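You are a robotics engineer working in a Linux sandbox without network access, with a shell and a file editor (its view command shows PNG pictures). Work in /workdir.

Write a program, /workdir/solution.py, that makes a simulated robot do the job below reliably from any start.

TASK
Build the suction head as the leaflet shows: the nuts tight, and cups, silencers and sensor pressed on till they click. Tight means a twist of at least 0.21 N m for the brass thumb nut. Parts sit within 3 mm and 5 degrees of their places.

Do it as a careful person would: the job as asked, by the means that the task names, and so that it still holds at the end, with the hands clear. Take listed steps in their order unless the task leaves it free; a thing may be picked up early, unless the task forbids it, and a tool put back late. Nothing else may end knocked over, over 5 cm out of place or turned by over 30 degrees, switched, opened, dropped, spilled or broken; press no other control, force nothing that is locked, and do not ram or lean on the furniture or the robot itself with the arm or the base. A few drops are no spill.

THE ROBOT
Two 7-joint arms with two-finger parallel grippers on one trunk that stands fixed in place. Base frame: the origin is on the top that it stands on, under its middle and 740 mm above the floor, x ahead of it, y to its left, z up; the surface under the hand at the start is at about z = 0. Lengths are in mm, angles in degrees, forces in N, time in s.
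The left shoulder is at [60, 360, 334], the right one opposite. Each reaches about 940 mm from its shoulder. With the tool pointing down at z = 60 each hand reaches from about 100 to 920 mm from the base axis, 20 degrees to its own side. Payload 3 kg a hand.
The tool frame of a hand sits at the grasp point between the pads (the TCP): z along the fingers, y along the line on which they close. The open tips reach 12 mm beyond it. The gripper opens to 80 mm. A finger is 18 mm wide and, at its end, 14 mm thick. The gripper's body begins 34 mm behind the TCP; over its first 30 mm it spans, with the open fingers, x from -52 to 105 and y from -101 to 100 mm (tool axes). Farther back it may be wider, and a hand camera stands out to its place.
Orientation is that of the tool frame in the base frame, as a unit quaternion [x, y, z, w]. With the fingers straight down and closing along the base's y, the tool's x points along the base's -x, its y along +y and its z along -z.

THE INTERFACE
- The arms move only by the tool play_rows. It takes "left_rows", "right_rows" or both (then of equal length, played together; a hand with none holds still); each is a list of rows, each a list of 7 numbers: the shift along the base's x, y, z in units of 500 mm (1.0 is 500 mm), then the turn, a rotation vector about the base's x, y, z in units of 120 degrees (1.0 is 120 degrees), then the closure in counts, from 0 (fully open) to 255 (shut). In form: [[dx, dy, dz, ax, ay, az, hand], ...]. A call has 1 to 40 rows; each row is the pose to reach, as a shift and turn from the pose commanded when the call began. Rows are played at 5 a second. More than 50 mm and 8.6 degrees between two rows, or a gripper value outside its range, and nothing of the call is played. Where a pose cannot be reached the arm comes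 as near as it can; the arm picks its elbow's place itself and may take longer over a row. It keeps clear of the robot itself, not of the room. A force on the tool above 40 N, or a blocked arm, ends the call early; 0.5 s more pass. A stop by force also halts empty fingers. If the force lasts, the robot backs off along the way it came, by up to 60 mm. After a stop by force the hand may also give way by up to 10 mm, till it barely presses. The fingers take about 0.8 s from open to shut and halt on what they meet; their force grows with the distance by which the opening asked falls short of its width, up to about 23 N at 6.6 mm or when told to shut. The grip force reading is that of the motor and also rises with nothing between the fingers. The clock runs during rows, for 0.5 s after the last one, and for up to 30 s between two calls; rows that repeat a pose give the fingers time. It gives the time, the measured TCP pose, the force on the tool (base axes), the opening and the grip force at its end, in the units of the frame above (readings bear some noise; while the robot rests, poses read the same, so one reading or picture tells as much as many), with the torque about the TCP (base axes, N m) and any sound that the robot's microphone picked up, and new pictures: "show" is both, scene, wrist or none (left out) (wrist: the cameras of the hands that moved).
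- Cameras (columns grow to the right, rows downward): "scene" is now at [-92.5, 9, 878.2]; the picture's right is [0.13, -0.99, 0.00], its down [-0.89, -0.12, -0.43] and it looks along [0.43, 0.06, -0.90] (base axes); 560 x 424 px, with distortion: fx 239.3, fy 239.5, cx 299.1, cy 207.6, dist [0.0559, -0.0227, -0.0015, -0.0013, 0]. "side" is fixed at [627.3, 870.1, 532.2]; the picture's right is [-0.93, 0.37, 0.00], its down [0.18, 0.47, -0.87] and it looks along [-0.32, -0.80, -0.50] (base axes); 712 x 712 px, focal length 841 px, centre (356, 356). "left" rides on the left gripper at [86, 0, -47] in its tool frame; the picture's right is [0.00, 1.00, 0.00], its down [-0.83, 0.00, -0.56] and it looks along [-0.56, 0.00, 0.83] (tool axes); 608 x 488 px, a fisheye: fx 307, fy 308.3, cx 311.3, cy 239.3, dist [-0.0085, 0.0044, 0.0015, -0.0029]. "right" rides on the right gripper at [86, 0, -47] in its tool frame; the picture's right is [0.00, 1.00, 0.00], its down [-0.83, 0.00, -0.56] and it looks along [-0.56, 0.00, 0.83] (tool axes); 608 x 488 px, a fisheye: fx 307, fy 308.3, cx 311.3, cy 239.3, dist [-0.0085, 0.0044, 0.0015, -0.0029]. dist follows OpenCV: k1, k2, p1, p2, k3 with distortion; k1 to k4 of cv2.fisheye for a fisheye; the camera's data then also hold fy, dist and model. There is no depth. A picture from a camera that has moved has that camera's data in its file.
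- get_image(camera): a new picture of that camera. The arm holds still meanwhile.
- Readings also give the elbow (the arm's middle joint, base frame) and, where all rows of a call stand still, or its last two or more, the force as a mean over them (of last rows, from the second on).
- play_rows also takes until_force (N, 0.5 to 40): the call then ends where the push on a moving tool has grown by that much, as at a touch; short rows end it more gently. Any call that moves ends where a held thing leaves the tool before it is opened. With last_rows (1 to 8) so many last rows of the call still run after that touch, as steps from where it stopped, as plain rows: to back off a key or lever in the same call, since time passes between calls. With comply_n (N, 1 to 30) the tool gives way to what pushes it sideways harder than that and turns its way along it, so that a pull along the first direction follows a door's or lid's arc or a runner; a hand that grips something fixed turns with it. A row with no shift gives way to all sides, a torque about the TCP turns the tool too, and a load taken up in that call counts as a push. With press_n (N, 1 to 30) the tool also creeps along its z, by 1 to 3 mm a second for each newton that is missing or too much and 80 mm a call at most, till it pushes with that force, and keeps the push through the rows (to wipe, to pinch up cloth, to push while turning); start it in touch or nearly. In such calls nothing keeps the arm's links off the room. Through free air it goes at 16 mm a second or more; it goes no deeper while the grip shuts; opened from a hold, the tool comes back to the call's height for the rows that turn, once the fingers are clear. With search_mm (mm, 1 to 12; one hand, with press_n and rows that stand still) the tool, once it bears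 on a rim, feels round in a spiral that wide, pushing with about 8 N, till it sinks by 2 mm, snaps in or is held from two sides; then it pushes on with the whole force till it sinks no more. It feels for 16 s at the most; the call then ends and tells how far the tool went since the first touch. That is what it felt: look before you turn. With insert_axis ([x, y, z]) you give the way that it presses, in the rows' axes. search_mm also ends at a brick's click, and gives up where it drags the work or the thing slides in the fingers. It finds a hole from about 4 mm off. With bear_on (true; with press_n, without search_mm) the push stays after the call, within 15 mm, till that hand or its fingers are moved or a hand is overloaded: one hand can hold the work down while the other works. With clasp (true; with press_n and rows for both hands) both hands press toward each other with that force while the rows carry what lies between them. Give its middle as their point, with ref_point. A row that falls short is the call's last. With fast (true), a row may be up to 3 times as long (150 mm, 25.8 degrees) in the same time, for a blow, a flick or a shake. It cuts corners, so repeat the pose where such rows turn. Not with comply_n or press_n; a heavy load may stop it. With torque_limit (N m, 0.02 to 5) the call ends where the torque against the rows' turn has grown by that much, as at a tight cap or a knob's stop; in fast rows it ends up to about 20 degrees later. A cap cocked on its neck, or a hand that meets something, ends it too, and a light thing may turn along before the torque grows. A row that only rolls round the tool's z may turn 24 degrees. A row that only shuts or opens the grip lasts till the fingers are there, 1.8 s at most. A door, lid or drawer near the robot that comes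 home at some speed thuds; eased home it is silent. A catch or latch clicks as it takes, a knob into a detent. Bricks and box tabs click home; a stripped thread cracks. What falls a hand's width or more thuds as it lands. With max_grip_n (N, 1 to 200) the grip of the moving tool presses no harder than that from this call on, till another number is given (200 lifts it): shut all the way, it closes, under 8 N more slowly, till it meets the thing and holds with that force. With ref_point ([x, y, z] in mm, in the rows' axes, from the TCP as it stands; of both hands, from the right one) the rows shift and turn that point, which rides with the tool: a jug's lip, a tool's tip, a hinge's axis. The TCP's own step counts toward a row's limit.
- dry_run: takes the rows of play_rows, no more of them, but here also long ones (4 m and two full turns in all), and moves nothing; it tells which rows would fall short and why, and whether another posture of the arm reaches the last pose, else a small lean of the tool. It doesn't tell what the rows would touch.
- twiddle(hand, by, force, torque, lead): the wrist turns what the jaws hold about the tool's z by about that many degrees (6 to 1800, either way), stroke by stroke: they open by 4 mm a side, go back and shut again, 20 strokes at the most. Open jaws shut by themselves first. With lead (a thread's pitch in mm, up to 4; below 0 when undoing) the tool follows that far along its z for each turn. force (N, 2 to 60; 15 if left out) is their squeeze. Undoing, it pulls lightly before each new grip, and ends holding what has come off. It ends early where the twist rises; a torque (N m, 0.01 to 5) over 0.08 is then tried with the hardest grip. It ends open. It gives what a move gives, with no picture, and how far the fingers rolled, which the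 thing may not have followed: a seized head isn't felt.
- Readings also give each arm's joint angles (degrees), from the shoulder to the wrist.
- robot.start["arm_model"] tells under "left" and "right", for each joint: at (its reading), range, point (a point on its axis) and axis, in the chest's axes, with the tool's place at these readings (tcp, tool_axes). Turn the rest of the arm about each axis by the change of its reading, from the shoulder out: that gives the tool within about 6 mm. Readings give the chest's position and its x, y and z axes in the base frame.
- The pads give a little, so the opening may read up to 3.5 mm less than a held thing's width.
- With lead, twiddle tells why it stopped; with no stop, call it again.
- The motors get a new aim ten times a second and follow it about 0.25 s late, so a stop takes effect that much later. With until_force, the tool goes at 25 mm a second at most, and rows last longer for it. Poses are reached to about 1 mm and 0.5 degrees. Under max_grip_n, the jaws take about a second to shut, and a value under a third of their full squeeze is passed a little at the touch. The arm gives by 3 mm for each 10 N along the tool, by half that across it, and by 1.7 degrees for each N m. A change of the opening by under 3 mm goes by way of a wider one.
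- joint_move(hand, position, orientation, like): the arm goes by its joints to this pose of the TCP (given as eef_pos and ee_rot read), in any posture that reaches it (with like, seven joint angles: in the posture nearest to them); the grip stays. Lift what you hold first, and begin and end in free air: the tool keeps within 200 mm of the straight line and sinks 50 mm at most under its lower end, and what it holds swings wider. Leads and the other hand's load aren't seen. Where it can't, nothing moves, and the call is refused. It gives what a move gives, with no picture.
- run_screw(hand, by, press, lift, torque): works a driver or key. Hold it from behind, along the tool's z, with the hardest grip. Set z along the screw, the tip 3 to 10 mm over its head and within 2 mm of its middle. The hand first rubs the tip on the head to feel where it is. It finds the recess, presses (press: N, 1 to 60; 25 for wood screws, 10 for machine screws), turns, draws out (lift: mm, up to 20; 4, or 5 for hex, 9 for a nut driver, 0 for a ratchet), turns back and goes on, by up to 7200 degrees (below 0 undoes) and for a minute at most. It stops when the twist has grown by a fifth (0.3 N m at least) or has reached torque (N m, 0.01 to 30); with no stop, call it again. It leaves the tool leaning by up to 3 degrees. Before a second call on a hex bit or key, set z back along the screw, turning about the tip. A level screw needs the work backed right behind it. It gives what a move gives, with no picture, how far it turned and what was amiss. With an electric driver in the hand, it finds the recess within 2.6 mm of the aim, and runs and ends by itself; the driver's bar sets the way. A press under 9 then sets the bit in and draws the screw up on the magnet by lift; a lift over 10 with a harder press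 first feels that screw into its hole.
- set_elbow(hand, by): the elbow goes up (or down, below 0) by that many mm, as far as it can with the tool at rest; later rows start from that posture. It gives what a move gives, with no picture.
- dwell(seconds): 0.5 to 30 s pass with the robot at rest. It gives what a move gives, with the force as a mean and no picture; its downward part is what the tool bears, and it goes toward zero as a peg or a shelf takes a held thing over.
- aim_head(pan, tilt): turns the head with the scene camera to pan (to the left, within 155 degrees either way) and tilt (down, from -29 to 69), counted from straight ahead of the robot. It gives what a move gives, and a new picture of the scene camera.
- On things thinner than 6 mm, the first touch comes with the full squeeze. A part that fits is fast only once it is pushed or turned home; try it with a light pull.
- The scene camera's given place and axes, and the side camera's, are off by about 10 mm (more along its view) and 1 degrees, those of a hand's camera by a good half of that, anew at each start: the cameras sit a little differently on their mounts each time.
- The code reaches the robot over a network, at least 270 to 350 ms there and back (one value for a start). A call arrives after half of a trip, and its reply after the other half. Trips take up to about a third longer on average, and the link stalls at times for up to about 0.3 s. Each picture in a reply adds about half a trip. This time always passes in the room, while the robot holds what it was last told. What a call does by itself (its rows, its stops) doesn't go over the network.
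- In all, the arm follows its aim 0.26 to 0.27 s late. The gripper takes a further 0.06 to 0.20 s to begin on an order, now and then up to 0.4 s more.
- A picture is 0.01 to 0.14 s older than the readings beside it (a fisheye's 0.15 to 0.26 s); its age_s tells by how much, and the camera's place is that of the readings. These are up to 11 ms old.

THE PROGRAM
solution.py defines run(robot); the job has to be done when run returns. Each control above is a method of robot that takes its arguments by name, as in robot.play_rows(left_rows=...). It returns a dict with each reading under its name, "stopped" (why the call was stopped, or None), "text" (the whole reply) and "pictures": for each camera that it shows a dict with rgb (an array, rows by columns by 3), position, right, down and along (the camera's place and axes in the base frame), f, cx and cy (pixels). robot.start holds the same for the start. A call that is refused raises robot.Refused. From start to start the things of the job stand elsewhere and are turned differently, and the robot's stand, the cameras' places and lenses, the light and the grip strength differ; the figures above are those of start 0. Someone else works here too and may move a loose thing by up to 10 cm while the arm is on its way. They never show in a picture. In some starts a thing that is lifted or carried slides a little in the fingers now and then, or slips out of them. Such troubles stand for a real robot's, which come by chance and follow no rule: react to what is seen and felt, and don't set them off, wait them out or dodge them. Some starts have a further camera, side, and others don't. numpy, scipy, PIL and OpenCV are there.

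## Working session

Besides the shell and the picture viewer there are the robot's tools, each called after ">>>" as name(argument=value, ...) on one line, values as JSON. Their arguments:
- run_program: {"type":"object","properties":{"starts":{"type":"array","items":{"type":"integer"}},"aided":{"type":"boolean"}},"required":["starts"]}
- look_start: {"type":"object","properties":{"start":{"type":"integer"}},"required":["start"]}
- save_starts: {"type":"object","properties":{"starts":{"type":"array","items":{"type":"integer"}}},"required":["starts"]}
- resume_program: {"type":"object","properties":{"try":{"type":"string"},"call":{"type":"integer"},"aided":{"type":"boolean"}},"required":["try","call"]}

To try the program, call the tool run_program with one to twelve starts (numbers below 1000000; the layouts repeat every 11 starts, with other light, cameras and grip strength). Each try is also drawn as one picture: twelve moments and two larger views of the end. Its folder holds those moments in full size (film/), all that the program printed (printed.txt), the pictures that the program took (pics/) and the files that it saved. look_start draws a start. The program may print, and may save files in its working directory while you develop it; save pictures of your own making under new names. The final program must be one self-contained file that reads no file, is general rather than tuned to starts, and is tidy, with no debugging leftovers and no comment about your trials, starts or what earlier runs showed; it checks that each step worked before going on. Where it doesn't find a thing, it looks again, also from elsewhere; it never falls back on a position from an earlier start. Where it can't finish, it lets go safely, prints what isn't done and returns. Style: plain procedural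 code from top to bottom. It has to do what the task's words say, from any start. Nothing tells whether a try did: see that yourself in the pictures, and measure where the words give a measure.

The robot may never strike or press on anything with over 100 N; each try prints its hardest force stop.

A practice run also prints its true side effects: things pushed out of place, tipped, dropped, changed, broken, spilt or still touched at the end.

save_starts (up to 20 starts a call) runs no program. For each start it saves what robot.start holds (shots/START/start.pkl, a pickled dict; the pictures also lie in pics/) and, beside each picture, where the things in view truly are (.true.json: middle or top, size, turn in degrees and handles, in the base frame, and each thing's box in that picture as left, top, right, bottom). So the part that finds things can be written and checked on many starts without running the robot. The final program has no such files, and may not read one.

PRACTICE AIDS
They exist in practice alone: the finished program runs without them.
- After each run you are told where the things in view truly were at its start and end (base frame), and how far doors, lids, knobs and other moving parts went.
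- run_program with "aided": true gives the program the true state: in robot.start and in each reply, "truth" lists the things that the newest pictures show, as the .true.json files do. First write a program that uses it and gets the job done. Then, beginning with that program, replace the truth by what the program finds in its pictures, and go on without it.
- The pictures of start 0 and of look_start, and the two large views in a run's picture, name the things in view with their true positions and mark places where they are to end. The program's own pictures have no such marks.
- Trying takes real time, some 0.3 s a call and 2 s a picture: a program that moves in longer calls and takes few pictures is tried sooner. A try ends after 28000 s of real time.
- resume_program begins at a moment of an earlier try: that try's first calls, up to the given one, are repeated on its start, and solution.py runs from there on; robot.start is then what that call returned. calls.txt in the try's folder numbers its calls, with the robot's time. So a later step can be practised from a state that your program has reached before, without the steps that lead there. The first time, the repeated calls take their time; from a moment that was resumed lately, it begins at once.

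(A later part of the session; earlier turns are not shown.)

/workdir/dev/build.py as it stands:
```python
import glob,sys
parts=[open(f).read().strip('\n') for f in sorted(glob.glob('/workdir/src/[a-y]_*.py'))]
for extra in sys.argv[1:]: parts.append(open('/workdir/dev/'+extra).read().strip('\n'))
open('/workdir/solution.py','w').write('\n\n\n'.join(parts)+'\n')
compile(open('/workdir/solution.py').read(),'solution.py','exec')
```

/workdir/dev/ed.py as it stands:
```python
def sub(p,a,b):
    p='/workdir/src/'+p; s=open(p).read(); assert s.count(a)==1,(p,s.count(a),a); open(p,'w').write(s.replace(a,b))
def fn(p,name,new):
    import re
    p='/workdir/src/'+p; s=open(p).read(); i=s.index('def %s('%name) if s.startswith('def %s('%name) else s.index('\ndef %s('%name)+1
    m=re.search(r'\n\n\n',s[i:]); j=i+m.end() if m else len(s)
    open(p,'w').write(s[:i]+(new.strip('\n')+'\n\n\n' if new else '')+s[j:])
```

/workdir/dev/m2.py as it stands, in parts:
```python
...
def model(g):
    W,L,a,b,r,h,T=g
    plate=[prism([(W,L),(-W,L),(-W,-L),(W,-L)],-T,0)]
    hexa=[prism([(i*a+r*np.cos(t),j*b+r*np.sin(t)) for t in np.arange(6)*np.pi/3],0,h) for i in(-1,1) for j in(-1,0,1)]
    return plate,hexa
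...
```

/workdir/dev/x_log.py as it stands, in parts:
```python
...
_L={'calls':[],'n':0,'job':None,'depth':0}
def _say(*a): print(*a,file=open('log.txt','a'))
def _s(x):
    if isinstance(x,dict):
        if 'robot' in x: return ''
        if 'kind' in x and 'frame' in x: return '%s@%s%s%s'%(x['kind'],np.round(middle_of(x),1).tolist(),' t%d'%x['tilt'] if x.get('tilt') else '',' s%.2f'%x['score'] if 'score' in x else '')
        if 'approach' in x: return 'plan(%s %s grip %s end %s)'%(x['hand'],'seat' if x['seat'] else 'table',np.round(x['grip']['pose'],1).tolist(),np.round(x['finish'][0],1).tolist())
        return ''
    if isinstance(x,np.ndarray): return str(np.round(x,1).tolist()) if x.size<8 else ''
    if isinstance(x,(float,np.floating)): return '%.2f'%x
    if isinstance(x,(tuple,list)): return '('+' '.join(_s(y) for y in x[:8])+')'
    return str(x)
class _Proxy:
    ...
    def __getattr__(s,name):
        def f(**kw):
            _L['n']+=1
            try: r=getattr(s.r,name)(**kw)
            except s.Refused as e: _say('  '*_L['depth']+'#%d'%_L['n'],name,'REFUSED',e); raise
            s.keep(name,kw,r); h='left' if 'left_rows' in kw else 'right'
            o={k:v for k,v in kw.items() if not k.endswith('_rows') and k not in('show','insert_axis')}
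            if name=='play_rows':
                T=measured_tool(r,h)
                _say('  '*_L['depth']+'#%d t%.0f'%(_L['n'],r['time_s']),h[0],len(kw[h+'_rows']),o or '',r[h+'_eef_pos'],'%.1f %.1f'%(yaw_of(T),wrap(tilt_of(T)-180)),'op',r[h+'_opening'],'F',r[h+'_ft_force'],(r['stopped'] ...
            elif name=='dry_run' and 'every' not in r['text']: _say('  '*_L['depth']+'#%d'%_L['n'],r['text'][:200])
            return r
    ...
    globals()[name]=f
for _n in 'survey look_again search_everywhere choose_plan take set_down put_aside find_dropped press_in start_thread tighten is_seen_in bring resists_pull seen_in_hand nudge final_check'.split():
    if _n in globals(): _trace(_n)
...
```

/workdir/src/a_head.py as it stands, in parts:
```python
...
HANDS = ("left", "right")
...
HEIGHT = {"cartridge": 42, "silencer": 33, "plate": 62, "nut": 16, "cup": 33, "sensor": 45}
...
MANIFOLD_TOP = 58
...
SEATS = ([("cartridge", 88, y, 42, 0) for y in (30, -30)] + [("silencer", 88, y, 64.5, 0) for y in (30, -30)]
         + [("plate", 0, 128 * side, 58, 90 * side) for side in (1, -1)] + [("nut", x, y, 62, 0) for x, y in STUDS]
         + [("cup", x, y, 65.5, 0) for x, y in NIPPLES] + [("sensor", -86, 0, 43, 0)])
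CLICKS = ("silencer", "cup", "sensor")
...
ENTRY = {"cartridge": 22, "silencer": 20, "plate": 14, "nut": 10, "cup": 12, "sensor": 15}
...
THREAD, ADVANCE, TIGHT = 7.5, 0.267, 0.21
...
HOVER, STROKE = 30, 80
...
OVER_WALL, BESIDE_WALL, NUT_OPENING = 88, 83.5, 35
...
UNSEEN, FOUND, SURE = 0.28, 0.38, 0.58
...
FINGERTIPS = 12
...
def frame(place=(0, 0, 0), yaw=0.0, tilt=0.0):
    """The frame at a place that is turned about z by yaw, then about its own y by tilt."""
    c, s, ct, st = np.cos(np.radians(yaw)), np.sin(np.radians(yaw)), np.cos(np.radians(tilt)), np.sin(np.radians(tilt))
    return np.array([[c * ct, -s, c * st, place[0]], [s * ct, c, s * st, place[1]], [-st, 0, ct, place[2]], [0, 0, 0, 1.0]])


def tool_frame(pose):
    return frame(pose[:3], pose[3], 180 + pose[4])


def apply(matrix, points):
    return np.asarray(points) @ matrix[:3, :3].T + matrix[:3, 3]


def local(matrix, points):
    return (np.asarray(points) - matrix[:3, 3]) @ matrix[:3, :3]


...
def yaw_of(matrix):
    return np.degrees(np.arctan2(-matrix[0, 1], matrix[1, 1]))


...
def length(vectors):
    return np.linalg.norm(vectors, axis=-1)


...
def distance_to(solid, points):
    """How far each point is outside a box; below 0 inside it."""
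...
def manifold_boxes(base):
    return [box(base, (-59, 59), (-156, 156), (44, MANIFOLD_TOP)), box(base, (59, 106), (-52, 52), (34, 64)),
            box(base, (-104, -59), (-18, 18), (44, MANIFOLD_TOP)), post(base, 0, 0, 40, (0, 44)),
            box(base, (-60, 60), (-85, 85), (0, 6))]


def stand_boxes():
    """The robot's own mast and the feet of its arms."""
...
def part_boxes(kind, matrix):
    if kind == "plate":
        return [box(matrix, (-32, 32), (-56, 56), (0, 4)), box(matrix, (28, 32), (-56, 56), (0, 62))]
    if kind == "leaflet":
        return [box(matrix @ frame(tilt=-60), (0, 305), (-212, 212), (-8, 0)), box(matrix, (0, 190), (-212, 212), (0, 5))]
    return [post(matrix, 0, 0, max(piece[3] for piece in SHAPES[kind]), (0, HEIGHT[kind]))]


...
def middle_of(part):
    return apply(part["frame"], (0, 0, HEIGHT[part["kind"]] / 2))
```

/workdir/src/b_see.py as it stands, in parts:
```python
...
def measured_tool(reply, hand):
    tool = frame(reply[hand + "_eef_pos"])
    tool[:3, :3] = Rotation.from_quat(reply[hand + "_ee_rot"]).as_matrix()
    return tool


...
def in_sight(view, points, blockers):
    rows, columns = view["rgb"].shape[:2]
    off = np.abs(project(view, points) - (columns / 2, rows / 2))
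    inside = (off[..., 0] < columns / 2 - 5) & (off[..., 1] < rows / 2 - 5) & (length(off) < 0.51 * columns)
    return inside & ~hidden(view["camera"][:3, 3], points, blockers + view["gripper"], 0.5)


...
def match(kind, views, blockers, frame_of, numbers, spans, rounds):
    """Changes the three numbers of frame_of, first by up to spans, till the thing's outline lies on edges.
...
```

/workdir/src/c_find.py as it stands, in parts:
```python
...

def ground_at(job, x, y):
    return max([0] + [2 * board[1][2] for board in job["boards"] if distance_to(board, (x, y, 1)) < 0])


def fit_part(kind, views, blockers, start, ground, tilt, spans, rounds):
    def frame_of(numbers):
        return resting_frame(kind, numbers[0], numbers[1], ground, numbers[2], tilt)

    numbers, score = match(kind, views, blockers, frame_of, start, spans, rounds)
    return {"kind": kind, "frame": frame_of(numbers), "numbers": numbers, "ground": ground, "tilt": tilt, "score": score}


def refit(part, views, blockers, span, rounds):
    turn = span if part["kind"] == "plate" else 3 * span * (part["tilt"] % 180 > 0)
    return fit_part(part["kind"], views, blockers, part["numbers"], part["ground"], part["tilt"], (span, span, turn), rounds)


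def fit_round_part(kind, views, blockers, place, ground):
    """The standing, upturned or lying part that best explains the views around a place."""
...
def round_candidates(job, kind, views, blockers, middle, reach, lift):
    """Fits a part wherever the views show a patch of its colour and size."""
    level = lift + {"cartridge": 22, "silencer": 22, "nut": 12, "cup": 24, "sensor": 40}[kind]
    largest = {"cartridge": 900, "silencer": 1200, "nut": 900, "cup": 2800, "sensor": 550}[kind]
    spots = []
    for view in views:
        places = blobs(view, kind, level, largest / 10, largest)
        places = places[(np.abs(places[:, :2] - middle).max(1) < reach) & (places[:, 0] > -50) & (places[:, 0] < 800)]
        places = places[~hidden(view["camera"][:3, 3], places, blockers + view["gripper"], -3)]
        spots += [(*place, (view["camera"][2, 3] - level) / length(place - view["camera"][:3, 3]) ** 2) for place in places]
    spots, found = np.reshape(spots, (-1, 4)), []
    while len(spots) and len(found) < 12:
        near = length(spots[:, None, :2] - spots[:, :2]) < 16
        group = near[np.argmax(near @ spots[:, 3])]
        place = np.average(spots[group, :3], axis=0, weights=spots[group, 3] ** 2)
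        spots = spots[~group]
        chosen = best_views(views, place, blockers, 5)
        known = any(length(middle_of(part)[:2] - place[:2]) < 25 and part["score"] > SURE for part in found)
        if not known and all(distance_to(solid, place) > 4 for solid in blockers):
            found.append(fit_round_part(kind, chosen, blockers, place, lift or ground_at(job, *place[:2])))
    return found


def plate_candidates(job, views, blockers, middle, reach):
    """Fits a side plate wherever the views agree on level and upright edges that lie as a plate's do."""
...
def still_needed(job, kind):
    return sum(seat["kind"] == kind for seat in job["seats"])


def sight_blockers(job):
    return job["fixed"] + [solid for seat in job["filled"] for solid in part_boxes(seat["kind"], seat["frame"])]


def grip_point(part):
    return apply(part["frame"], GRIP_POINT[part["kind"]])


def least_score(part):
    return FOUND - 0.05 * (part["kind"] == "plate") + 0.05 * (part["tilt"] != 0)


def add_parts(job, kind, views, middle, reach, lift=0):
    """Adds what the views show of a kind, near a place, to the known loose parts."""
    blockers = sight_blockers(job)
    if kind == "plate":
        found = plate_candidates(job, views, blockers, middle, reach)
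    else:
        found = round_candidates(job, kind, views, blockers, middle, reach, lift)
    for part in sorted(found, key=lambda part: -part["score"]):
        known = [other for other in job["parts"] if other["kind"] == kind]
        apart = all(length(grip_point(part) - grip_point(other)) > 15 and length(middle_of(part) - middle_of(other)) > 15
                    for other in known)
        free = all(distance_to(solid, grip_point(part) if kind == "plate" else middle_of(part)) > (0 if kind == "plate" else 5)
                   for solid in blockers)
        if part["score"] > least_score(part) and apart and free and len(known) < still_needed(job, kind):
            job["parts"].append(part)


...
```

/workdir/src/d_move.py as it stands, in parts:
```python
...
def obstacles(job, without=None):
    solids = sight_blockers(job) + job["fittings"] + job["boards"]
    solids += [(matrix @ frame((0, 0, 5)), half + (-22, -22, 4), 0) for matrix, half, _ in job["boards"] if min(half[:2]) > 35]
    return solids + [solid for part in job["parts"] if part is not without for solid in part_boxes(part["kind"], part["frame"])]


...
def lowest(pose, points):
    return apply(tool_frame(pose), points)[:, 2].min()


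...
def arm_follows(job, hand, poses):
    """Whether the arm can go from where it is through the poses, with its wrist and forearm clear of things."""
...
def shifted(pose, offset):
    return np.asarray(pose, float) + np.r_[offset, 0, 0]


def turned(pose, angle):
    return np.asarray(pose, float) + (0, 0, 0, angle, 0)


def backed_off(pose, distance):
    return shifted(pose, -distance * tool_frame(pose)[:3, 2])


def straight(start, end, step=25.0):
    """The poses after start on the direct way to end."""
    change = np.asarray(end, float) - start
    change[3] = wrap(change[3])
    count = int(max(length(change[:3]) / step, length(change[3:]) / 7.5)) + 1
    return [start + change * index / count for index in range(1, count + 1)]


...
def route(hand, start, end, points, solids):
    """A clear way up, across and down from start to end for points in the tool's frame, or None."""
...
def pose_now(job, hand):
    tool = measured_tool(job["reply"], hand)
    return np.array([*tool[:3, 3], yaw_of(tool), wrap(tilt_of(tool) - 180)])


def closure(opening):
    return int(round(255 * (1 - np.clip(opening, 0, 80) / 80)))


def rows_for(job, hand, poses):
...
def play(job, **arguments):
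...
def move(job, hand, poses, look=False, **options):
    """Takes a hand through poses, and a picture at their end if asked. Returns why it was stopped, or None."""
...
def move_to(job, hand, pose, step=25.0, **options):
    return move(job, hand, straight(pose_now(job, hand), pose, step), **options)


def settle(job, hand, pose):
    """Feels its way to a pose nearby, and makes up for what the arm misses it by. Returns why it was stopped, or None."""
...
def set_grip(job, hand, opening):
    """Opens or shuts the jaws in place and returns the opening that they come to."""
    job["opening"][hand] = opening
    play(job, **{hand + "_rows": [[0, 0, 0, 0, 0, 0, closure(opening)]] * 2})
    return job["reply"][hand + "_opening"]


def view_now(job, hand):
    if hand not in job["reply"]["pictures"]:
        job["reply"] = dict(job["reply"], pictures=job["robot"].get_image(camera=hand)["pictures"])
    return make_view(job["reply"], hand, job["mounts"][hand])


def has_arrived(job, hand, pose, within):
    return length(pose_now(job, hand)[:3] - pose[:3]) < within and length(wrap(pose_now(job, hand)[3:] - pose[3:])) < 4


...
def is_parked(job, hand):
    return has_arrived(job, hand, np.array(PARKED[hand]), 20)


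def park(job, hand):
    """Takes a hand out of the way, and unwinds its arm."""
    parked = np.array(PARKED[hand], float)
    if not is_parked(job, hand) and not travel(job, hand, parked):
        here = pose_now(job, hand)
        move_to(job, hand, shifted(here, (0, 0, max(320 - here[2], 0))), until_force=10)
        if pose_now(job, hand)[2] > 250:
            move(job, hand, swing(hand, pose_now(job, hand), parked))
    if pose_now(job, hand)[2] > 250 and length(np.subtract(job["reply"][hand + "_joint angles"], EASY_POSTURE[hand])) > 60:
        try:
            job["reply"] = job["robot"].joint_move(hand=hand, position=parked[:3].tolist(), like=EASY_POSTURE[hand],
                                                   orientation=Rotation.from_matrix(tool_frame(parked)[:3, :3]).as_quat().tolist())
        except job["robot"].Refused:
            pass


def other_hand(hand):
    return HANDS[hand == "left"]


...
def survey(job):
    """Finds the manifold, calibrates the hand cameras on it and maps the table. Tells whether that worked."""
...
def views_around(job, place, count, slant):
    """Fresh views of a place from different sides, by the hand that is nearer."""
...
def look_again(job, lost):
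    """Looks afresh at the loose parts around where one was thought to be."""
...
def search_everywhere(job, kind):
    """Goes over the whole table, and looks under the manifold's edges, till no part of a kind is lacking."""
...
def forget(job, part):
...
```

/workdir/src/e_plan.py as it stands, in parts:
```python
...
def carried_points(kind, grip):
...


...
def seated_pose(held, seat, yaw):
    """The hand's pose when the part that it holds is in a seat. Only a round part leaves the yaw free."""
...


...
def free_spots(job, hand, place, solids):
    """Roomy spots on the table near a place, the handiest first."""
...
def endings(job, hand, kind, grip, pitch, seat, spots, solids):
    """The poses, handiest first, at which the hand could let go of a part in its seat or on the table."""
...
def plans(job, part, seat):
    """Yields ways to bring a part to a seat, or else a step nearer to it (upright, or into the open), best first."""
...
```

```bash
cd /workdir && cat > src/f_do.py <<'EOF'
# ---------------------------------------------------------------- taking and setting down

def in_reach(job, plan):
    """Asks the robot whether the hand can go the whole way of a plan."""
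    hand, poses = plan["hand"], []
    for way, ends in ((plan["approach"], [plan["grip"]["pose"]]), (plan["carry"], plan["finish"])):
        poses += way[::-(len(way) // 18 + 1)][::-1] + ends
    try:
        return hand + " hand would fall short" not in job["robot"].dry_run(**{hand + "_rows": rows_for(job, hand, poses)})
    except job["robot"].Refused:
        return False


def choose_plan(job, part, seat):
    for hand in HANDS:
        if abs(job["reply"][hand + "_joint angles"][2]) > 90:
            park(job, hand)
    for plan in itertools.islice(plans(job, part, seat), 40):
        park(job, other_hand(plan["hand"]))
        if in_reach(job, plan):
            return plan
    return None


def holds(job, hand, grip):
    return max(grip["width"] - 5, 2) < job["reply"][hand + "_opening"] < grip["width"] + 2.5


def let_go(job, hand, grip):
    """Opens the jaws, draws the hand back and returns its view from there."""
    set_grip(job, hand, max(grip["width"], job["reply"][hand + "_opening"]) + 9)
    move_to(job, hand, backed_off(pose_now(job, hand), 45), step=15, look=True)
    return view_now(job, hand)


def held_as(job, hand, part, grip):
    """A part's frame in the tool's frame, once the shut jaws have drawn it to their middle."""
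    held = grip["held"].copy()
    middle = (30 * (part["kind"] == "plate"), 0, HEIGHT[part["kind"]] / 2)
    pose = np.r_[pose_now(job, hand)[:3], grip["pose"][3:]]
    held[:3, 3] += (local(tool_frame(pose), apply(part["frame"], middle)) - apply(held, middle)) * (1, 0, 1)
    return held


def take(job, part, plan):
    """Goes to a part, makes sure of its place and grips it. Returns the grip as it came out, or None."""
    hand, grip = plan["hand"], plan["grip"]
    job["opening"][hand] = grip["opening"]
    if move(job, hand, plan["approach"], look=True):
        job["failed"].append(grip["pose"])
        return park(job, hand)
    view, blockers, before = view_now(job, hand), sight_blockers(job), part["frame"]
    if in_sight(view, grip_point(part), blockers):
        near, wide = refit(part, [view], blockers, 1.5, 2), refit(part, [view], blockers, 6, 4)
        seen = wide if wide["score"] > near["score"] + 0.04 else near
        if seen["score"] < least_score(part):
            job["failed"].append(grip["pose"])
            return look_again(job, part)
        part.update(seen)
    change = part["frame"] @ np.linalg.inv(before)
    pose = np.r_[apply(change, grip["pose"][:3]), grip["pose"][3] + yaw_of(change), grip["pose"][4]]
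    if length(pose[:3] - grip["pose"][:3]) > 3 or abs(yaw_of(change)) > 5:
        return None
    if not move_to(job, hand, backed_off(pose, 24), step=5, until_force=6) and not settle(job, hand, pose):
        set_grip(job, hand, 0)
        if holds(job, hand, grip):
            forget(job, part)
            return dict(grip, pose=pose, held=held_as(job, hand, part, dict(grip, pose=pose)))
        set_grip(job, hand, grip["opening"])
    move_to(job, hand, plan["approach"][-1], step=15)
    job["failed"].append(grip["pose"])
    return look_again(job, part)


def set_down(job, hand, kind, grip, end):
    """Lowers a held part onto the table, lets go of it and notes where it is."""
    move_to(job, hand, shifted(end, (0, 0, -5)), step=3, until_force=2.5)
    view = let_go(job, hand, grip)
    matrix = tool_frame(end) @ grip["held"]
    x, y, _ = apply(matrix, (0, 0, HEIGHT[kind] / 2))
    part = fit_part(kind, [view], sight_blockers(job), (x, y, yaw_of(matrix)), 0, 0, (8, 8, 5 * (kind == "plate")), 4)
    job["parts"].append(part)
    if part["score"] < least_score(part) + 0.05 or matrix[2, 2] < 0.9:
        look_again(job, part)


def put_aside(job, hand, kind, grip):
    """Ends a carry that went wrong: sets down on the table what the hand still holds, or else looks for it."""
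    if job["reply"][hand + "_opening"] > 2:
        move_to(job, hand, shifted(pose_now(job, hand), (0, 0, HOVER)), step=5, until_force=15)
        here, solids = pose_now(job, hand), obstacles(job)
        spots = free_spots(job, hand, here[:3], solids)
        for end in endings(job, hand, kind, dict(grip, pose=here), grip["pose"][4], None, spots, solids):
            way = route(hand, here, shifted(end, (0, 0, HOVER)), carried_points(kind, grip), solids)
            if way and arm_follows(job, hand, way + [end]):
                if not move(job, hand, way) and job["reply"][hand + "_opening"] > 2:
                    return set_down(job, hand, kind, grip, end)
                break
    here = pose_now(job, hand)
    if job["reply"][hand + "_opening"] > 2:
        move_to(job, hand, shifted(here, (0, 0, -lowest(here, carried_points(kind, grip)))), step=5, until_force=3)
        let_go(job, hand, grip)
    return look_again(job, {"kind": kind, "frame": frame((here[0], here[1], 0))})


# ---------------------------------------------------------------- pressing parts in

def has_clicked(job):
    return job["sounds"].rfind("snap") > job["sounds"].rfind("pop")


def feel_in(job, hand, force, width):
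    """Feels around for the way in, and pushes the held part home."""
    play(job, press_n=force, search_mm=width, insert_axis=[0, 0, -1], **{hand + "_rows": [[0, 0, 0, 0, 0, 0, 255]] * 10})


def press_in(job, hand, kind, end):
    """Lowers a held part into its seat and presses it home. Tells whether it went in."""
    def is_home(within):
        return has_clicked(job) if kind in CLICKS else length(pose_now(job, hand)[:3] - end[:3]) < within

    job["sounds"] = ""
    if not settle(job, hand, shifted(end, (0, 0, ENTRY[kind] + 3))):
        move_to(job, hand, shifted(end, (0, 0, -3)), step=2.5, until_force=5)
    for width, within in ((4, 2), (7, 7)):
        if not is_home(within):
            feel_in(job, hand, 14, width)
    return is_home(7)


# ---------------------------------------------------------------- the thumb nuts

def resists_pull(job, hand):
    """Takes the load off a held part, pulls lightly at it and tells whether it stays."""
    load = job["reply"][hand + "_ft_force"][2]
    if load > 2:
        move_to(job, hand, shifted(pose_now(job, hand), (0, 0, 0.3 * load)))
    here = pose_now(job, hand)
    return bool(move_to(job, hand, shifted(here, (0, 0, 4)), step=0.7, until_force=3)) and has_arrived(job, hand, here, 1.5)


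def start_thread(job, hand, end):
    """Sets a held nut on its stud. Tells whether the thread took."""
    for width in (0, 3, 5):
        settle(job, hand, shifted(end, (0, 0, ENTRY["nut"] + 3)))
        if not move_to(job, hand, np.r_[end[:2], OVER_WALL - 1, end[3:]], step=1, until_force=4):
            return resists_pull(job, hand)
        if width:
            feel_in(job, hand, 6, width)
            move_to(job, hand, turned(shifted(pose_now(job, hand), (0, 0, -1.5)), -STROKE / 2), torque_limit=0.2)
        if resists_pull(job, hand):
            return True
    return False


def new_hold(job, hand, pose):
    """Opens the jaws around a nut and brings them to a pose: up first, then round, then down."""
    set_grip(job, hand, NUT_OPENING)
    here = pose_now(job, hand)
    top = max(here[2], pose[2])
    first, last = np.r_[pose[:2], top, here[3], 0], np.r_[pose[:2], top, pose[3:]]
    move(job, hand, [first] + straight(first, last) + [last, pose] * int(top > pose[2] + 1))


def spin_nut(job, hand, hold, strokes):
    """Runs a nut down in wide strokes, with the gripper's body over the plate's wall."""
    start = turned(hold, STROKE / 2)
    for done in range(0, strokes, 4):
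        new_hold(job, hand, start)
        job["opening"][hand] = 0
        forth = rows_for(job, hand, [turned(start, -angle) for angle in np.linspace(0, STROKE, 5)])
        back = [row[:6] + [closure(NUT_OPENING)] for row in forth[::-1]]
        play(job, **{hand + "_rows": forth + (back + forth) * min(strokes - done - 1, 3)})
        if job["reply"][hand + "_opening"] < 20:
            break


def gap_under_nut(job, hand, hold, seat):
    """Feels with the fingertips how far a nut is above its seat."""
    level = seat["frame"][2, 3] + HEIGHT["nut"] + FINGERTIPS
    above = np.r_[hold[:2], level + 14, hold[3:]]
    new_hold(job, hand, above)
    set_grip(job, hand, 10)
    move_to(job, hand, shifted(above, (0, 0, -17)), step=1.5, until_force=3)
    gap = pose_now(job, hand)[2] - level
    move_to(job, hand, above)
    return gap


def twist_nut(job, hand, hold):
    """Tightens a nut in short strokes with a deep grip, reading the twist. Tells whether that is well over TIGHT."""
    x, y, _ = local(job["base"], hold[:3])
    start, twists = np.array([*hold[:2], BESIDE_WALL, hold[3] + 8 * np.sign(x * y) + 18, 0]), [0, 0, 0]
    for stroke in range(12):
        new_hold(job, hand, start)
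        set_grip(job, hand, 0)
        angle = 0
        while angle < 36:
            angle += 3 if max(twists) > 0.12 else 6
            if move_to(job, hand, turned(start, -min(angle, 36))):
                break
            twists.append(job["reply"][hand + "_moment"][2])
            if sorted(twists)[-3] > TIGHT + 0.07:
                return True
        if stroke == 2 and max(twists) < 0.12:
            break
    return sorted(twists)[-3] > TIGHT + 0.02


def tighten(job, hand, hold, seat):
    """Runs a started nut down its stud and tightens it. Tells whether it is then tight and down on the plate."""
    gap = THREAD
    for _ in range(5):
        spin_nut(job, hand, hold, max(round(gap / ADVANCE), 1))
        before, gap = gap, gap_under_nut(job, hand, hold, seat) - 0.3
        if gap < -1.5 or gap > max(before - 0.5, 1.5):
            break
        if gap < 0.6 and twist_nut(job, hand, hold):
            return True
    return False


def screw_on(job, hand, seat, end):
    """Screws a held nut onto its stud. Tells whether it is on; if not, the jaws are shut on whatever is there."""
    if not start_thread(job, hand, end):
        return False
    hold = np.array([*seat["frame"][:2, 3], OVER_WALL, end[3] - STROKE / 2, 0])
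    seat["slack"] = not tighten(job, hand, hold, seat)
    if seat["slack"]:
        new_hold(job, hand, hold)
        set_grip(job, hand, 0)
    return not seat["slack"] or resists_pull(job, hand)


# ---------------------------------------------------------------- the whole job

def seat_score(job, views, seat):
    """How well some views bear out that a part sits in a seat."""
    def frame_of(numbers):
        return seat["frame"] @ frame(numbers)

    others = dict(job, filled=[other for other in job["filled"] if other is not seat])
    return match(seat["kind"], views, sight_blockers(others), frame_of, (0, 0, 0), (1, 1, 1), 2)[1]


def bring(job, part, seat):
    """Has one go at bringing a part to a seat, or a step nearer to it. Tells whether there was a way to try."""
    plan = choose_plan(job, part, seat)
    grip = plan and take(job, part, plan)
    if not grip:
        return bool(plan)
    kind, hand, seat, end = part["kind"], plan["hand"], plan["seat"], plan["finish"][0]
    end = seated_pose(grip["held"], seat, end[3]) if seat else end
    if move(job, hand, plan["carry"], look=True) or not holds(job, hand, grip):
        put_aside(job, hand, kind, grip)
    elif not seat:
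        set_down(job, hand, kind, grip, end)
    elif not (screw_on(job, hand, seat, end) if kind == "nut" else press_in(job, hand, kind, end)):
        put_aside(job, hand, kind, grip)
    else:
        score = seat_score(job, [let_go(job, hand, grip)], seat)
        if kind == "nut" or score > UNSEEN or seat_score(job, views_around(job, middle_of(seat), 3, 25), seat) > UNSEEN:
            job["seats"] = [other for other in job["seats"] if other is not seat]
            job["filled"].append(seat)
        else:
            look_again(job, seat)
    return True


def clear_the_way(job):
    """Moves into the open the loose parts that the hand could not get at once the earlier ones are on."""
    for part in list(job["parts"]):
        near = min(distance_to(solid, middle_of(part)) for solid in manifold_boxes(job["base"])) < 130
        if near and not part.get("stays") and any(part is other for other in job["parts"]):
            earlier = list(HEIGHT)[:list(HEIGHT).index(part["kind"]) + 1]
            later = dict(job, filled=job["filled"] + [seat for seat in job["seats"] if seat["kind"] in earlier],
                         parts=[other for other in job["parts"] if other["kind"] not in earlier[:-1]])
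            part["stays"] = any(plans(later, part, None)) or not bring(job, part, None)


def fit_all(job, kind):
    """Fills the seats of one kind, from the side of the hand that is at work."""
    for _ in range(6 + 4 * still_needed(job, kind)):
        if not still_needed(job, kind):
            return
        if not any(part["kind"] == kind for part in job["parts"]):
            search_everywhere(job, kind)
        clear_the_way(job)
        parts, seats = (sorted((thing for thing in job[things] if thing["kind"] == kind), key=lambda thing: thing["frame"][1, 3],
                               reverse=bool(is_parked(job, "right"))) for things in ("parts", "seats"))
        if not any(bring(job, part, seats[0]) for part in parts):
            return


def arm_models(start):
    return {hand: {"at": np.array(model["at"]), "low": np.array(model["range"])[:, 0], "high": np.array(model["range"])[:, 1],
                   "points": np.array(model["point"]) + start["chest position"], "axes": np.array(model["axis"]),
                   "tool": measured_tool(start, hand)} for hand, model in start["arm_model"].items()}


def run(robot):
    job = {"robot": robot, "reply": robot.start, "sounds": "", "arms": arm_models(robot.start),
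           "opening": {hand: 80 for hand in HANDS}, "mounts": {hand: np.zeros(6) for hand in HANDS},
           "fixed": stand_boxes(), "fittings": [], "boards": [], "parts": [], "failed": [],
           "seats": [{"kind": seat[0]} for seat in SEATS], "filled": []}
    if survey(job):
        for kind in HEIGHT:
            fit_all(job, kind)
            if still_needed(job, kind):
                break
    for hand in HANDS:
        park(job, hand)
    undone = ["%d x %s not fitted" % (still_needed(job, kind), kind) for kind in HEIGHT if still_needed(job, kind)]
    undone += ["a nut is not tight" for seat in job["filled"] if seat.get("slack")]
    print("Not done: " + ", ".join(undone) if undone else "The suction head is built.")
EOF
PYTHONPATH=dev python - <<'EOF'
from ed import *
sub('d_move.py','EASY_POSTURE[hand])) > 60','EASY_POSTURE[hand])) > 75')
fn('c_find.py','ground_at','''
def ground_at(job, x, y, on_head=False):
    """The height of what a part would rest on: the table, a board, or the head that is being built."""
    floors = job["boards"]
    if on_head:
        floors = manifold_boxes(job["base"]) + [part_boxes("plate", seat["frame"])[0] for seat in job["filled"] if seat["kind"] == "plate"]
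    return max([0] + [floor[0][2, 3] + floor[1][2] for floor in floors if distance_to(floor, (x, y, floor[0][2, 3])) < 0])
''')
sub('c_find.py','''        if not known and all(distance_to(solid, place) > 4 for solid in blockers):
            found.append(fit_round_part(kind, chosen, blockers, place, lift or ground_at(job, *place[:2])))''',
'''        ground = ground_at(job, place[0], place[1], lift > 0)
        if not known and ground >= lift and all(distance_to(solid, place) > 4 for solid in blockers + job["fittings"]):
            found.append(fit_round_part(kind, chosen, blockers, place, ground))''')
sub('c_find.py','''+ 0.05 * (part["tilt"] != 0)
''','''+ 0.05 * (part["tilt"] != 0) + 0.05 * (part["ground"] >= MANIFOLD_TOP)
''')
sub('c_find.py','''        found = plate_candidates(job, views, blockers, middle, reach)
''','''        found = [] if lift else plate_candidates(job, views, blockers, middle, reach)
''')
s=open('/workdir/dev/x_log.py').read()
s=s.replace("'survey look_again search_everywhere choose_plan take set_down put_aside find_dropped press_in start_thread tighten is_seen_in bring resists_pull seen_in_hand nudge final_check'","'survey look_again search_everywhere choose_plan take set_down put_aside press_in start_thread tighten twist_nut gap_under_nut seat_score bring resists_pull seen_in_hand nudge final_check'")
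s=s.replace("        return ''\n    if isinstance(x,np.nd","        if 'held' in x: return 'grip(held %s)'%np.round(x['held'][:3,3],1).tolist()\n        return ''\n    if isinstance(x,np.nd")
s=s.replace("'F',r[h+'_ft_force'],","'F',r[h+'_ft_force'],'M%.2f'%r[h+'_moment'][2] if abs(r[h+'_moment'][2])>0.09 else '',")
s=s.replace("            elif name=='dry_run'","            elif name=='joint_move': _say('  '*_L['depth']+'#%d'%_L['n'],name,kw['hand'],r[kw['hand']+'_eef_pos'],r[kw['hand']+'_joint angles'],r['stopped'])\n            elif name=='dry_run'")
open('/workdir/dev/x_log.py','w').write(s)
EOF
python dev/build.py x_log.py; cd dev; (python t12.py 1,2,3,4,5 > /tmp/a.txt 2>&1 &) ; python t12.py 6,7,8,9,10,11 > /tmp/b.txt 2>&1; sleep 5; cat /tmp/a.txt /tmp/b.txt | cut -c1-200
```

```text
1 EARLY nut [420.  22.   8.] rel [  55. -178.] t0 y0 0.5s  r cost 145 grip [ 19. 105. -20.] slide [0. 0.] end [ 538. -183.   19.   60.  -20.] table
1 nut [314. 411.   8.] rel [-51. 211.] t0 y0 0.5s  l cost 169 grip [ 20. 270. -10.] slide [0. 0.] end [201. -99.  20. 210. -10.] table
1 nut [178. 440.   8.] rel [-188.  240.] t0 y0 0.8s  l cost 160 grip [18. 30. 40.] slide [0. 0.] end [ 200. -106.   18.  270.   40.] table
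1 cup [ 85. 572.  16.] rel [-280.  372.] t0 y0 2.1s  l cost 73 grip [ 27. 300. -20.] slide [0. 0.] end [332. 199.  93. 225. -20.] seat
1 total 14 []
2 EARLY sensor [397. -19.  22.] rel [ 82. -69.] t0 y0 1.1s  NO PLAN 0
2 nut [ 279. -438.    8.] rel [ -37. -488.] t0 y0 0.3s  r cost 144 grip [ 19. 345.  20.] slide [0. 0.] end [ 523. -450.   19.    0.   20.] table
2 nut [133.  33.   8.] rel [-181.  -17.] t0 y0 0.5s  l cost 73 grip [ 20. 240.   0.] slide [0. 0.] end [283. 166.  82. -50.   0.] seat
2 cup [ 41. 229.  16.] rel [-274.  179.] t0 y0 0.4s  r cost 38 grip [ 27.  90. -10.] slide [0. 0.] end [283.  -8.  93.  45. -10.] seat
2 cup [184. 336.  16.] rel [-131.  287.] t70 y171 0.4s  r cost 217 grip [ 22. 171. -20.] slide [0. 0.] end [ 520. -218.   22.   90.  -20.] table
2 cup [ 520. -230.   16.] rel [ 205. -281.] t70 y90 4.8s  r cost 60 grip [ 18. 270.   0.] slide [0. 0.] end [ 540. -286.   30.  270.   63.] table
2 sensor [397. -19.  22.] rel [ 82. -69.] t0 y0 1.9s  NO PLAN 0
2 total 25 ['sensor']
3 nut [164. 440.   8.] rel [-201.  441.] t0 y0 0.3s  l cost 178 grip [18. 90. 40.] slide [0. 0.] end [603. 485.  18.  60.  40.] table
3 cup [413. 218.  16.] rel [ 48. 218.] t0 y0 0.9s  l cost 35 grip [ 27. 270. -10.] slide [0. 0.] end [333. -58.  93. 225. -10.] seat
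3 total 15 []
4 EARLY nut [485. 140.   8.] rel [120.  40.] t0 y0 0.6s  l cost 153 grip [19.  0. 20.] slide [12.  0.] end [583. 482.  19.  30.  20.] table
4 nut [512.  31.   8.] rel [147. -69.] t0 y0 0.7s  r cost 183 grip [19. 15. 20.] slide [0. 0.] end [ 543. -280.   19.    0.   20.] table
4 cup [466. 271.  16.] rel [101. 171.] t0 y0 1.4s  l cost 41 grip [ 27. 240. -10.] slide [0. 0.] end [397.  42.  93. 225. -10.] seat
4 cup [302. 360.  16.] rel [-63. 260.] t0 y0 1.1s  r cost 60 grip [27. 75.  0.] slide [0. 0.] end [397. 100.  92.  45.   0.] seat
4 total 18 []
5 EARLY nut [518. -40.   8.] rel [153. -40.] t0 y0 0.6s  r cost 150 grip [20. 15. 10.] slide [0. 0.] end [ 542. -400.   20.    0.   10.] table
5 silencer [ 264. -435.   16.] rel [-102. -435.] t0 y0 0.8s  r cost 50 grip [ 24. 345.  20.] slide [0. 0.] end [453. -30.  88.  45.  20.] seat
5 silencer [ 168. -424.   16.] rel [-198. -423.] t0 y0 1.2s  r cost 164 grip [ 24. 330.  50.] slide [0. 0.] end [ 440. -500.   24.    0.   50.] table
5 cup [201. 405.  16.] rel [-163.  405.] t0 y0 0.5s  r cost 56 grip [ 27. 165.   0.] slide [0. 0.] end [333.  58.  92. 120.   0.] seat
5 total 18 []
6 EARLY cup [451. -46.  16.] rel [136.  55.] t0 y0 0.9s  r cost 145 grip [27. 15. 10.] slide [0. 0.] end [ 500. -560.   27.  330.   10.] table
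6 cup [116.  52.  16.] rel [-199.  152.] t0 y0 0.8s  l cost 63 grip [ 27. 180. -10.] slide [0. 0.] end [ 283. -159.   93.  225.  -10.] seat
6 cup [ 31. 224.  16.] rel [-284.  324.] t0 y0 0.4s  r cost 35 grip [ 27.  90. -10.] slide [0. 0.] end [ 283. -100.   93.   45.  -10.] seat
6 total 15 []
7 EARLY plate [370. 131.  31.] rel [  5. 131.] t0 y89 0.3s  l cost 247 grip [72. -1.  0.] slide [-30.  51.] end [552. 492.  72.  30.   0.] table
7 silencer [ 448. -133.   16.] rel [  83. -133.] t0 y0 1.2s  r cost 76 grip [ 24. 330.  20.] slide [12.  0.] end [453.  29.  88.   0.  20.] seat
7 nut [ 208. -437.    8.] rel [-157. -437.] t0 y0 0.4s  r cost 153 grip [ 18. 330.  40.] slide [0. 0.] end [ 526. -501.   18.    0.   40.] table
7 nut [138.   4.   8.] rel [-226.    5.] t0 y0 0.4s  l cost 151 grip [ 20. 210. -10.] slide [0. 0.] end [ 161. -160.   20.  210.  -10.] table
7 nut [266. 484.   8.] rel [-99. 485.] t0 y0 0.3s  l cost 145 grip [19. 30. 20.] slide [0. 0.] end [563. 479.  19.   0.  20.] table
7 cup [ 64. 237.  16.] rel [-300.  238.] t0 y0 0.3s  r cost 49 grip [ 27.  90. -20.] slide [0. 0.] end [334.   0.  93.  45. -20.] seat
7 total 21 []
8 cartridge [ 174. -548.   21.] rel [-191. -448.] t0 y0 0.6s  r cost 148 grip [ 37. 300.  30.] slide [0. 0.] end [ 301. -601.   37.  330.   30.] table
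8 nut [478.  15.   8.] rel [113. 116.] t0 y0 0.7s  l cost 79 grip [ 20. 195.   0.] slide [0. 0.] end [397.  16.  82. -50.   0.] seat
8 cup [266. 334.  16.] rel [-99. 434.] t70 y77 0.7s  l cost 71 grip [28. 78. 40.] slide [0. 0.] end [538. 236.  38.  60. -30.] table
8 sensor [ 262. -164.   22.] rel [-103.  -64.] t0 y0 1.6s  l cost 57 grip [ 33.   0. -10.] slide [0. 0.] end [ 279. -100.   76.  315.  -10.] seat
8 total 16 []
9 cartridge [ 295. -182.   21.] rel [-70. -82.] t0 y0 1.2s  l cost 103 grip [ 43.   0. -20.] slide [-12.   0.] end [450. -69.  85. 330. -20.] seat
9 silencer [ 114. -240.   16.] rel [-251. -140.] t0 y0 0.4s  l cost 43 grip [ 24. 240. -10.] slide [0. 0.] end [453. -71.  88. 285. -10.] seat
9 nut [ 301. -498.    8.] rel [ -63. -398.] t0 y0 0.4s  r cost 139 grip [ 20. 330.  10.] slide [0. 0.] end [ 481. -581.   20.  330.   10.] table
9 total 18 []
10 cartridge [ 144. -535.   21.] rel [-220. -335.] t0 y0 1.0s  r cost 150 grip [ 37. 300.  30.] slide [0. 0.] end [ 200. -701.   37.  300.   30.] table
10 silencer [ 121. -488.   16.] rel [-243. -288.] t0 y0 0.6s  r cost 158 grip [ 24. 300.  50.] slide [0. 0.] end [ 440. -680.   24.  330.   50.] table
10 nut [ 213. -406.    8.] rel [-151. -206.] t0 y0 0.5s  l cost 79 grip [ 20. 180.   0.] slide [0. 0.] end [ 333. -316.   82.  -50.    0.] seat
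10 cup [117. -18.  16.] rel [-248.  182.] t0 y0 0.6s  l cost 168 grip [ 28. 345.  50.] slide [0. 0.] end [ 161. -118.   28.  240.   50.] table
10 cup [78. 47. 16.] rel [-287.  248.] t0 y0 0.6s  r cost 185 grip [33. 60. 50.] slide [ 0. 12.] end [200. -17.  33.  90.  50.] table
10 cup [323.  63.  16.] rel [-42. 263.] t70 y-112 0.4s  r cost 100 grip [22. 68.  0.] slide [0. 0.] end [200. -21.  31.  90.  63.] table
10 cup [250. 244.  16.] rel [-115.  444.] t70 y101 0.4s  r cost 174 grip [ 18. 101.   0.] slide [0. 0.] end [546.  50.  18.  60.   0.] table
10 cup [540.  39.  16.] rel [175. 240.] t70 y59 0.3s  l cost 35 grip [ 18. 240. -25.] slide [0. 0.] end [561. 101.  28. 240.  45.] table
10 sensor [ 459. -295.   22.] rel [ 95. -94.] t0 y0 1.8s  r cost 171 grip [ 33. 345.  30.] slide [0. 0.] end [ 420. -681.   33.  300.   30.] table
10 total 22 []
11 nut [150. 261.   8.] rel [-215.  261.] t0 y0 0.4s  r cost 62 grip [ 20. 135.   0.] slide [0. 0.] end [397. 116.  82. 130.   0.] seat
11 cup [264. 356.  24.] rel [-101.  356.] t0 y0 0.7s  r cost 58 grip [43. 75.  0.] slide [0. 0.] end [397.  58. 100. 105.   0.] seat
11 total 15 []
```

>>> run_program(starts=[14,21,13], aided=true)

```text
start 14: the program ran to its end; ended at 1453 s after 586 calls; force stops 6, the hardest at 40 N; side effects: none; picture: runs/018_start14/film.png
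truly, at the start (base frame, mm): slotted side plate middle [172.0, 25.0, 31.0], turned -3.0 degrees; slotted side plate middle [467.0, -173.0, 31.0], turned -24.0 degrees; ejector cartridge middle [251.0, -232.0, 21.0], turned 3.0 degrees; ejector cartridge middle [495.0, -329.0, 21.0], turned 132.0 degrees; suction cup middle [217.0, 250.0, 17.0], turned 30.0 degrees; suction cup middle [413.0, 219.0, 17.0], turned 139.0 degrees; suction cup middle [476.0, 140.0, 17.0], turned 50.0 degrees; suction cup middle [482.0, 387.0, 17.0], turned -34.0 degrees; suction cup middle [91.0, 224.0, 17.0], turned -178.0 degrees; suction cup middle [306.0, 233.0, 17.0], turned -24.0 degrees; brass thumb nut middle [527.0, 320.0, 8.0], turned -108.0 degrees; brass thumb nut middle [163.0, 440.0, 8.0], turned -12.0 degrees; brass thumb nut middle [214.0, -90.0, 8.0], turned -123.0 degrees; brass thumb nut middle [134.0, -206.0, 8.0], turned 102.0 degrees; silencer middle [254.0, -171.0, 17.0], turned -43.0 degrees; silencer middle [492.0, -400.0, 17.0], turned -90.0 degrees
truly, at the end (base frame, mm): slotted side plate middle [365.0, 129.0, 89.0], turned 90.0 degrees; slotted side plate middle [366.0, -128.0, 89.0], turned -90.0 degrees; ejector cartridge middle [453.0, 30.0, 63.0], turned 35.0 degrees; ejector cartridge middle [452.0, -30.0, 63.0], turned 162.0 degrees; suction cup middle [333.0, 58.0, 82.0], turned -15.0 degrees; suction cup middle [333.0, 0.0, 82.0], turned 93.0 degrees; suction cup middle [333.0, -58.0, 82.0], turned 80.0 degrees; suction cup middle [397.0, 58.0, 82.0], turned -80.0 degrees; suction cup middle [397.0, -58.0, 82.0], turned 122.0 degrees; suction cup middle [397.0, 0.0, 82.0], turned -24.0 degrees; brass thumb nut middle [397.0, 116.0, 70.0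], turned -136.0 degrees; brass thumb nut middle [333.0, 116.0, 70.0], turned -139.0 degrees; brass thumb nut middle [397.0, -116.0, 70.0], turned -46.0 degrees; brass thumb nut middle [333.0, -116.0, 70.0], turned 117.0 degrees; silencer middle [453.0, 30.0, 81.0], turned -15.0 degrees; silencer middle [453.0, -30.0, 81.0], turned -45.0 degrees
The suction head is built.

start 21: the program ran to its end; ended at 1624 s after 646 calls; force stops 6, the hardest at 48 N; side effects: none; picture: runs/018_start21/film.png
truly, at the start (base frame, mm): slotted side plate middle [473.0, -14.0, 31.0], turned 17.0 degrees; slotted side plate middle [401.0, -406.0, 31.0], turned 95.0 degrees; ejector cartridge middle [144.0, -535.0, 21.0], turned 36.0 degrees; ejector cartridge middle [499.0, -270.0, 21.0], turned -105.0 degrees; suction cup middle [518.0, 94.0, 17.0], turned -125.0 degrees; suction cup middle [512.0, 209.0, 17.0], turned -42.0 degrees; suction cup middle [323.0, 66.0, 15.0], turned 164.0 degrees; suction cup middle [117.0, -18.0, 17.0], turned -73.0 degrees; suction cup middle [77.0, 47.0, 17.0], turned 103.0 degrees; suction cup middle [249.0, 244.0, 16.0], turned -161.0 degrees; brass thumb nut middle [356.0, 274.0, 8.0], turned 34.0 degrees; brass thumb nut middle [243.0, -144.0, 8.0], turned -134.0 degrees; brass thumb nut middle [314.0, -606.0, 8.0], turned 145.0 degrees; brass thumb nut middle [214.0, -406.0, 8.0], turned -157.0 degrees; silencer middle [121.0, -489.0, 17.0], turned 111.0 degrees; silencer middle [446.0, -599.0, 17.0], turned -90.0 degrees
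truly, at the end (base frame, mm): slotted side plate middle [365.0, -72.0, 89.0], turned 90.0 degrees; slotted side plate middle [366.0, -328.0, 89.0], turned -90.0 degrees; ejector cartridge middle [452.0, -231.0, 63.0], turned 141.0 degrees; ejector cartridge middle [453.0, -170.0, 63.0], turned -89.0 degrees; suction cup middle [397.0, -142.0, 82.0], turned -94.0 degrees; suction cup middle [333.0, -142.0, 82.0], turned -88.0 degrees; suction cup middle [333.0, -200.0, 82.0], turned -180.0 degrees; suction cup middle [397.0, -258.0, 82.0], turned -89.0 degrees; suction cup middle [397.0, -200.0, 82.0], turned 73.0 degrees; suction cup middle [333.0, -258.0, 82.0], turned 78.0 degrees; brass thumb nut middle [333.0, -84.0, 70.0], turned -37.0 degrees; brass thumb nut middle [397.0, -84.0, 70.0], turned 179.0 degrees; brass thumb nut middle [333.0, -316.0, 70.0], turned -138.0 degrees; brass thumb nut middle [397.0, -316.0, 70.0], turned -6.0 degrees; silencer middle [453.0, -170.0, 81.0], turned -144.0 degrees; silencer middle [453.0, -230.0, 81.0], turned -30.0 degrees
The suction head is built.

start 13: the program ran to its end; ended at 1250 s after 469 calls; force stops 1, the hardest at 40 N; side effects: none; picture: runs/018_start13/film.png
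truly, at the start (base frame, mm): slotted side plate middle [176.0, 184.0, 31.0], turned -84.0 degrees; slotted side plate middle [332.0, -122.0, 31.0], turned -76.0 degrees; ejector cartridge middle [188.0, -113.0, 21.0], turned 20.0 degrees; ejector cartridge middle [270.0, -338.0, 21.0], turned -120.0 degrees; suction cup middle [523.0, 440.0, 17.0], turned -155.0 degrees; suction cup middle [293.0, 563.0, 17.0], turned 39.0 degrees; suction cup middle [461.0, 475.0, 17.0], turned 98.0 degrees; suction cup middle [184.0, 337.0, 15.0], turned -80.0 degrees; suction cup middle [40.0, 229.0, 17.0], turned -59.0 degrees; suction cup middle [348.0, 417.0, 25.0], turned 142.0 degrees; brass thumb nut middle [133.0, 33.0, 8.0], turned 15.0 degrees; brass thumb nut middle [118.0, 87.0, 8.0], turned 159.0 degrees; brass thumb nut middle [278.0, -438.0, 8.0], turned 52.0 degrees; brass thumb nut middle [357.0, -390.0, 8.0], turned -105.0 degrees; silencer middle [44.0, -200.0, 17.0], turned -119.0 degrees; silencer middle [446.0, -234.0, 17.0], turned 111.0 degrees
truly, at the end (base frame, mm): slotted side plate middle [315.0, 177.0, 89.0], turned 90.0 degrees; slotted side plate middle [314.0, -79.0, 89.0], turned -90.0 degrees; ejector cartridge middle [403.0, 79.0, 63.0], turned 49.0 degrees; ejector cartridge middle [403.0, 20.0, 63.0], turned -105.0 degrees; suction cup middle [347.0, 50.0, 82.0], turned 133.0 degrees; suction cup middle [347.0, 108.0, 82.0], turned -50.0 degrees; suction cup middle [283.0, 108.0, 82.0], turned 53.0 degrees; suction cup middle [184.0, 337.0, 15.0], turned -80.0 degrees; suction cup middle [283.0, 50.0, 82.0], turned -14.0 degrees; suction cup middle [283.0, -8.0, 82.0], turned 66.0 degrees; brass thumb nut middle [283.0, 166.0,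 70.0], turned -116.0 degrees; brass thumb nut middle [347.0, 166.0, 70.0], turned 80.0 degrees; brass thumb nut middle [283.0, -66.0, 70.0], turned 162.0 degrees; brass thumb nut middle [347.0, -66.0, 70.0], turned -28.0 degrees; silencer middle [403.0, 80.0, 81.0], turned -75.0 degrees; silencer middle [403.0, 20.0, 81.0], turned 142.0 degrees
Not done: 1 x cup not fitted, 1 x sensor not fitted
```

```bash
cd /workdir; for d in runs/018_*; do echo $d; cat $d/printed.txt | head; done
```

```text
runs/018_start13
Not done: 1 x cup not fitted, 1 x sensor not fitted
runs/018_start14
The suction head is built.
runs/018_start21
The suction head is built.
```

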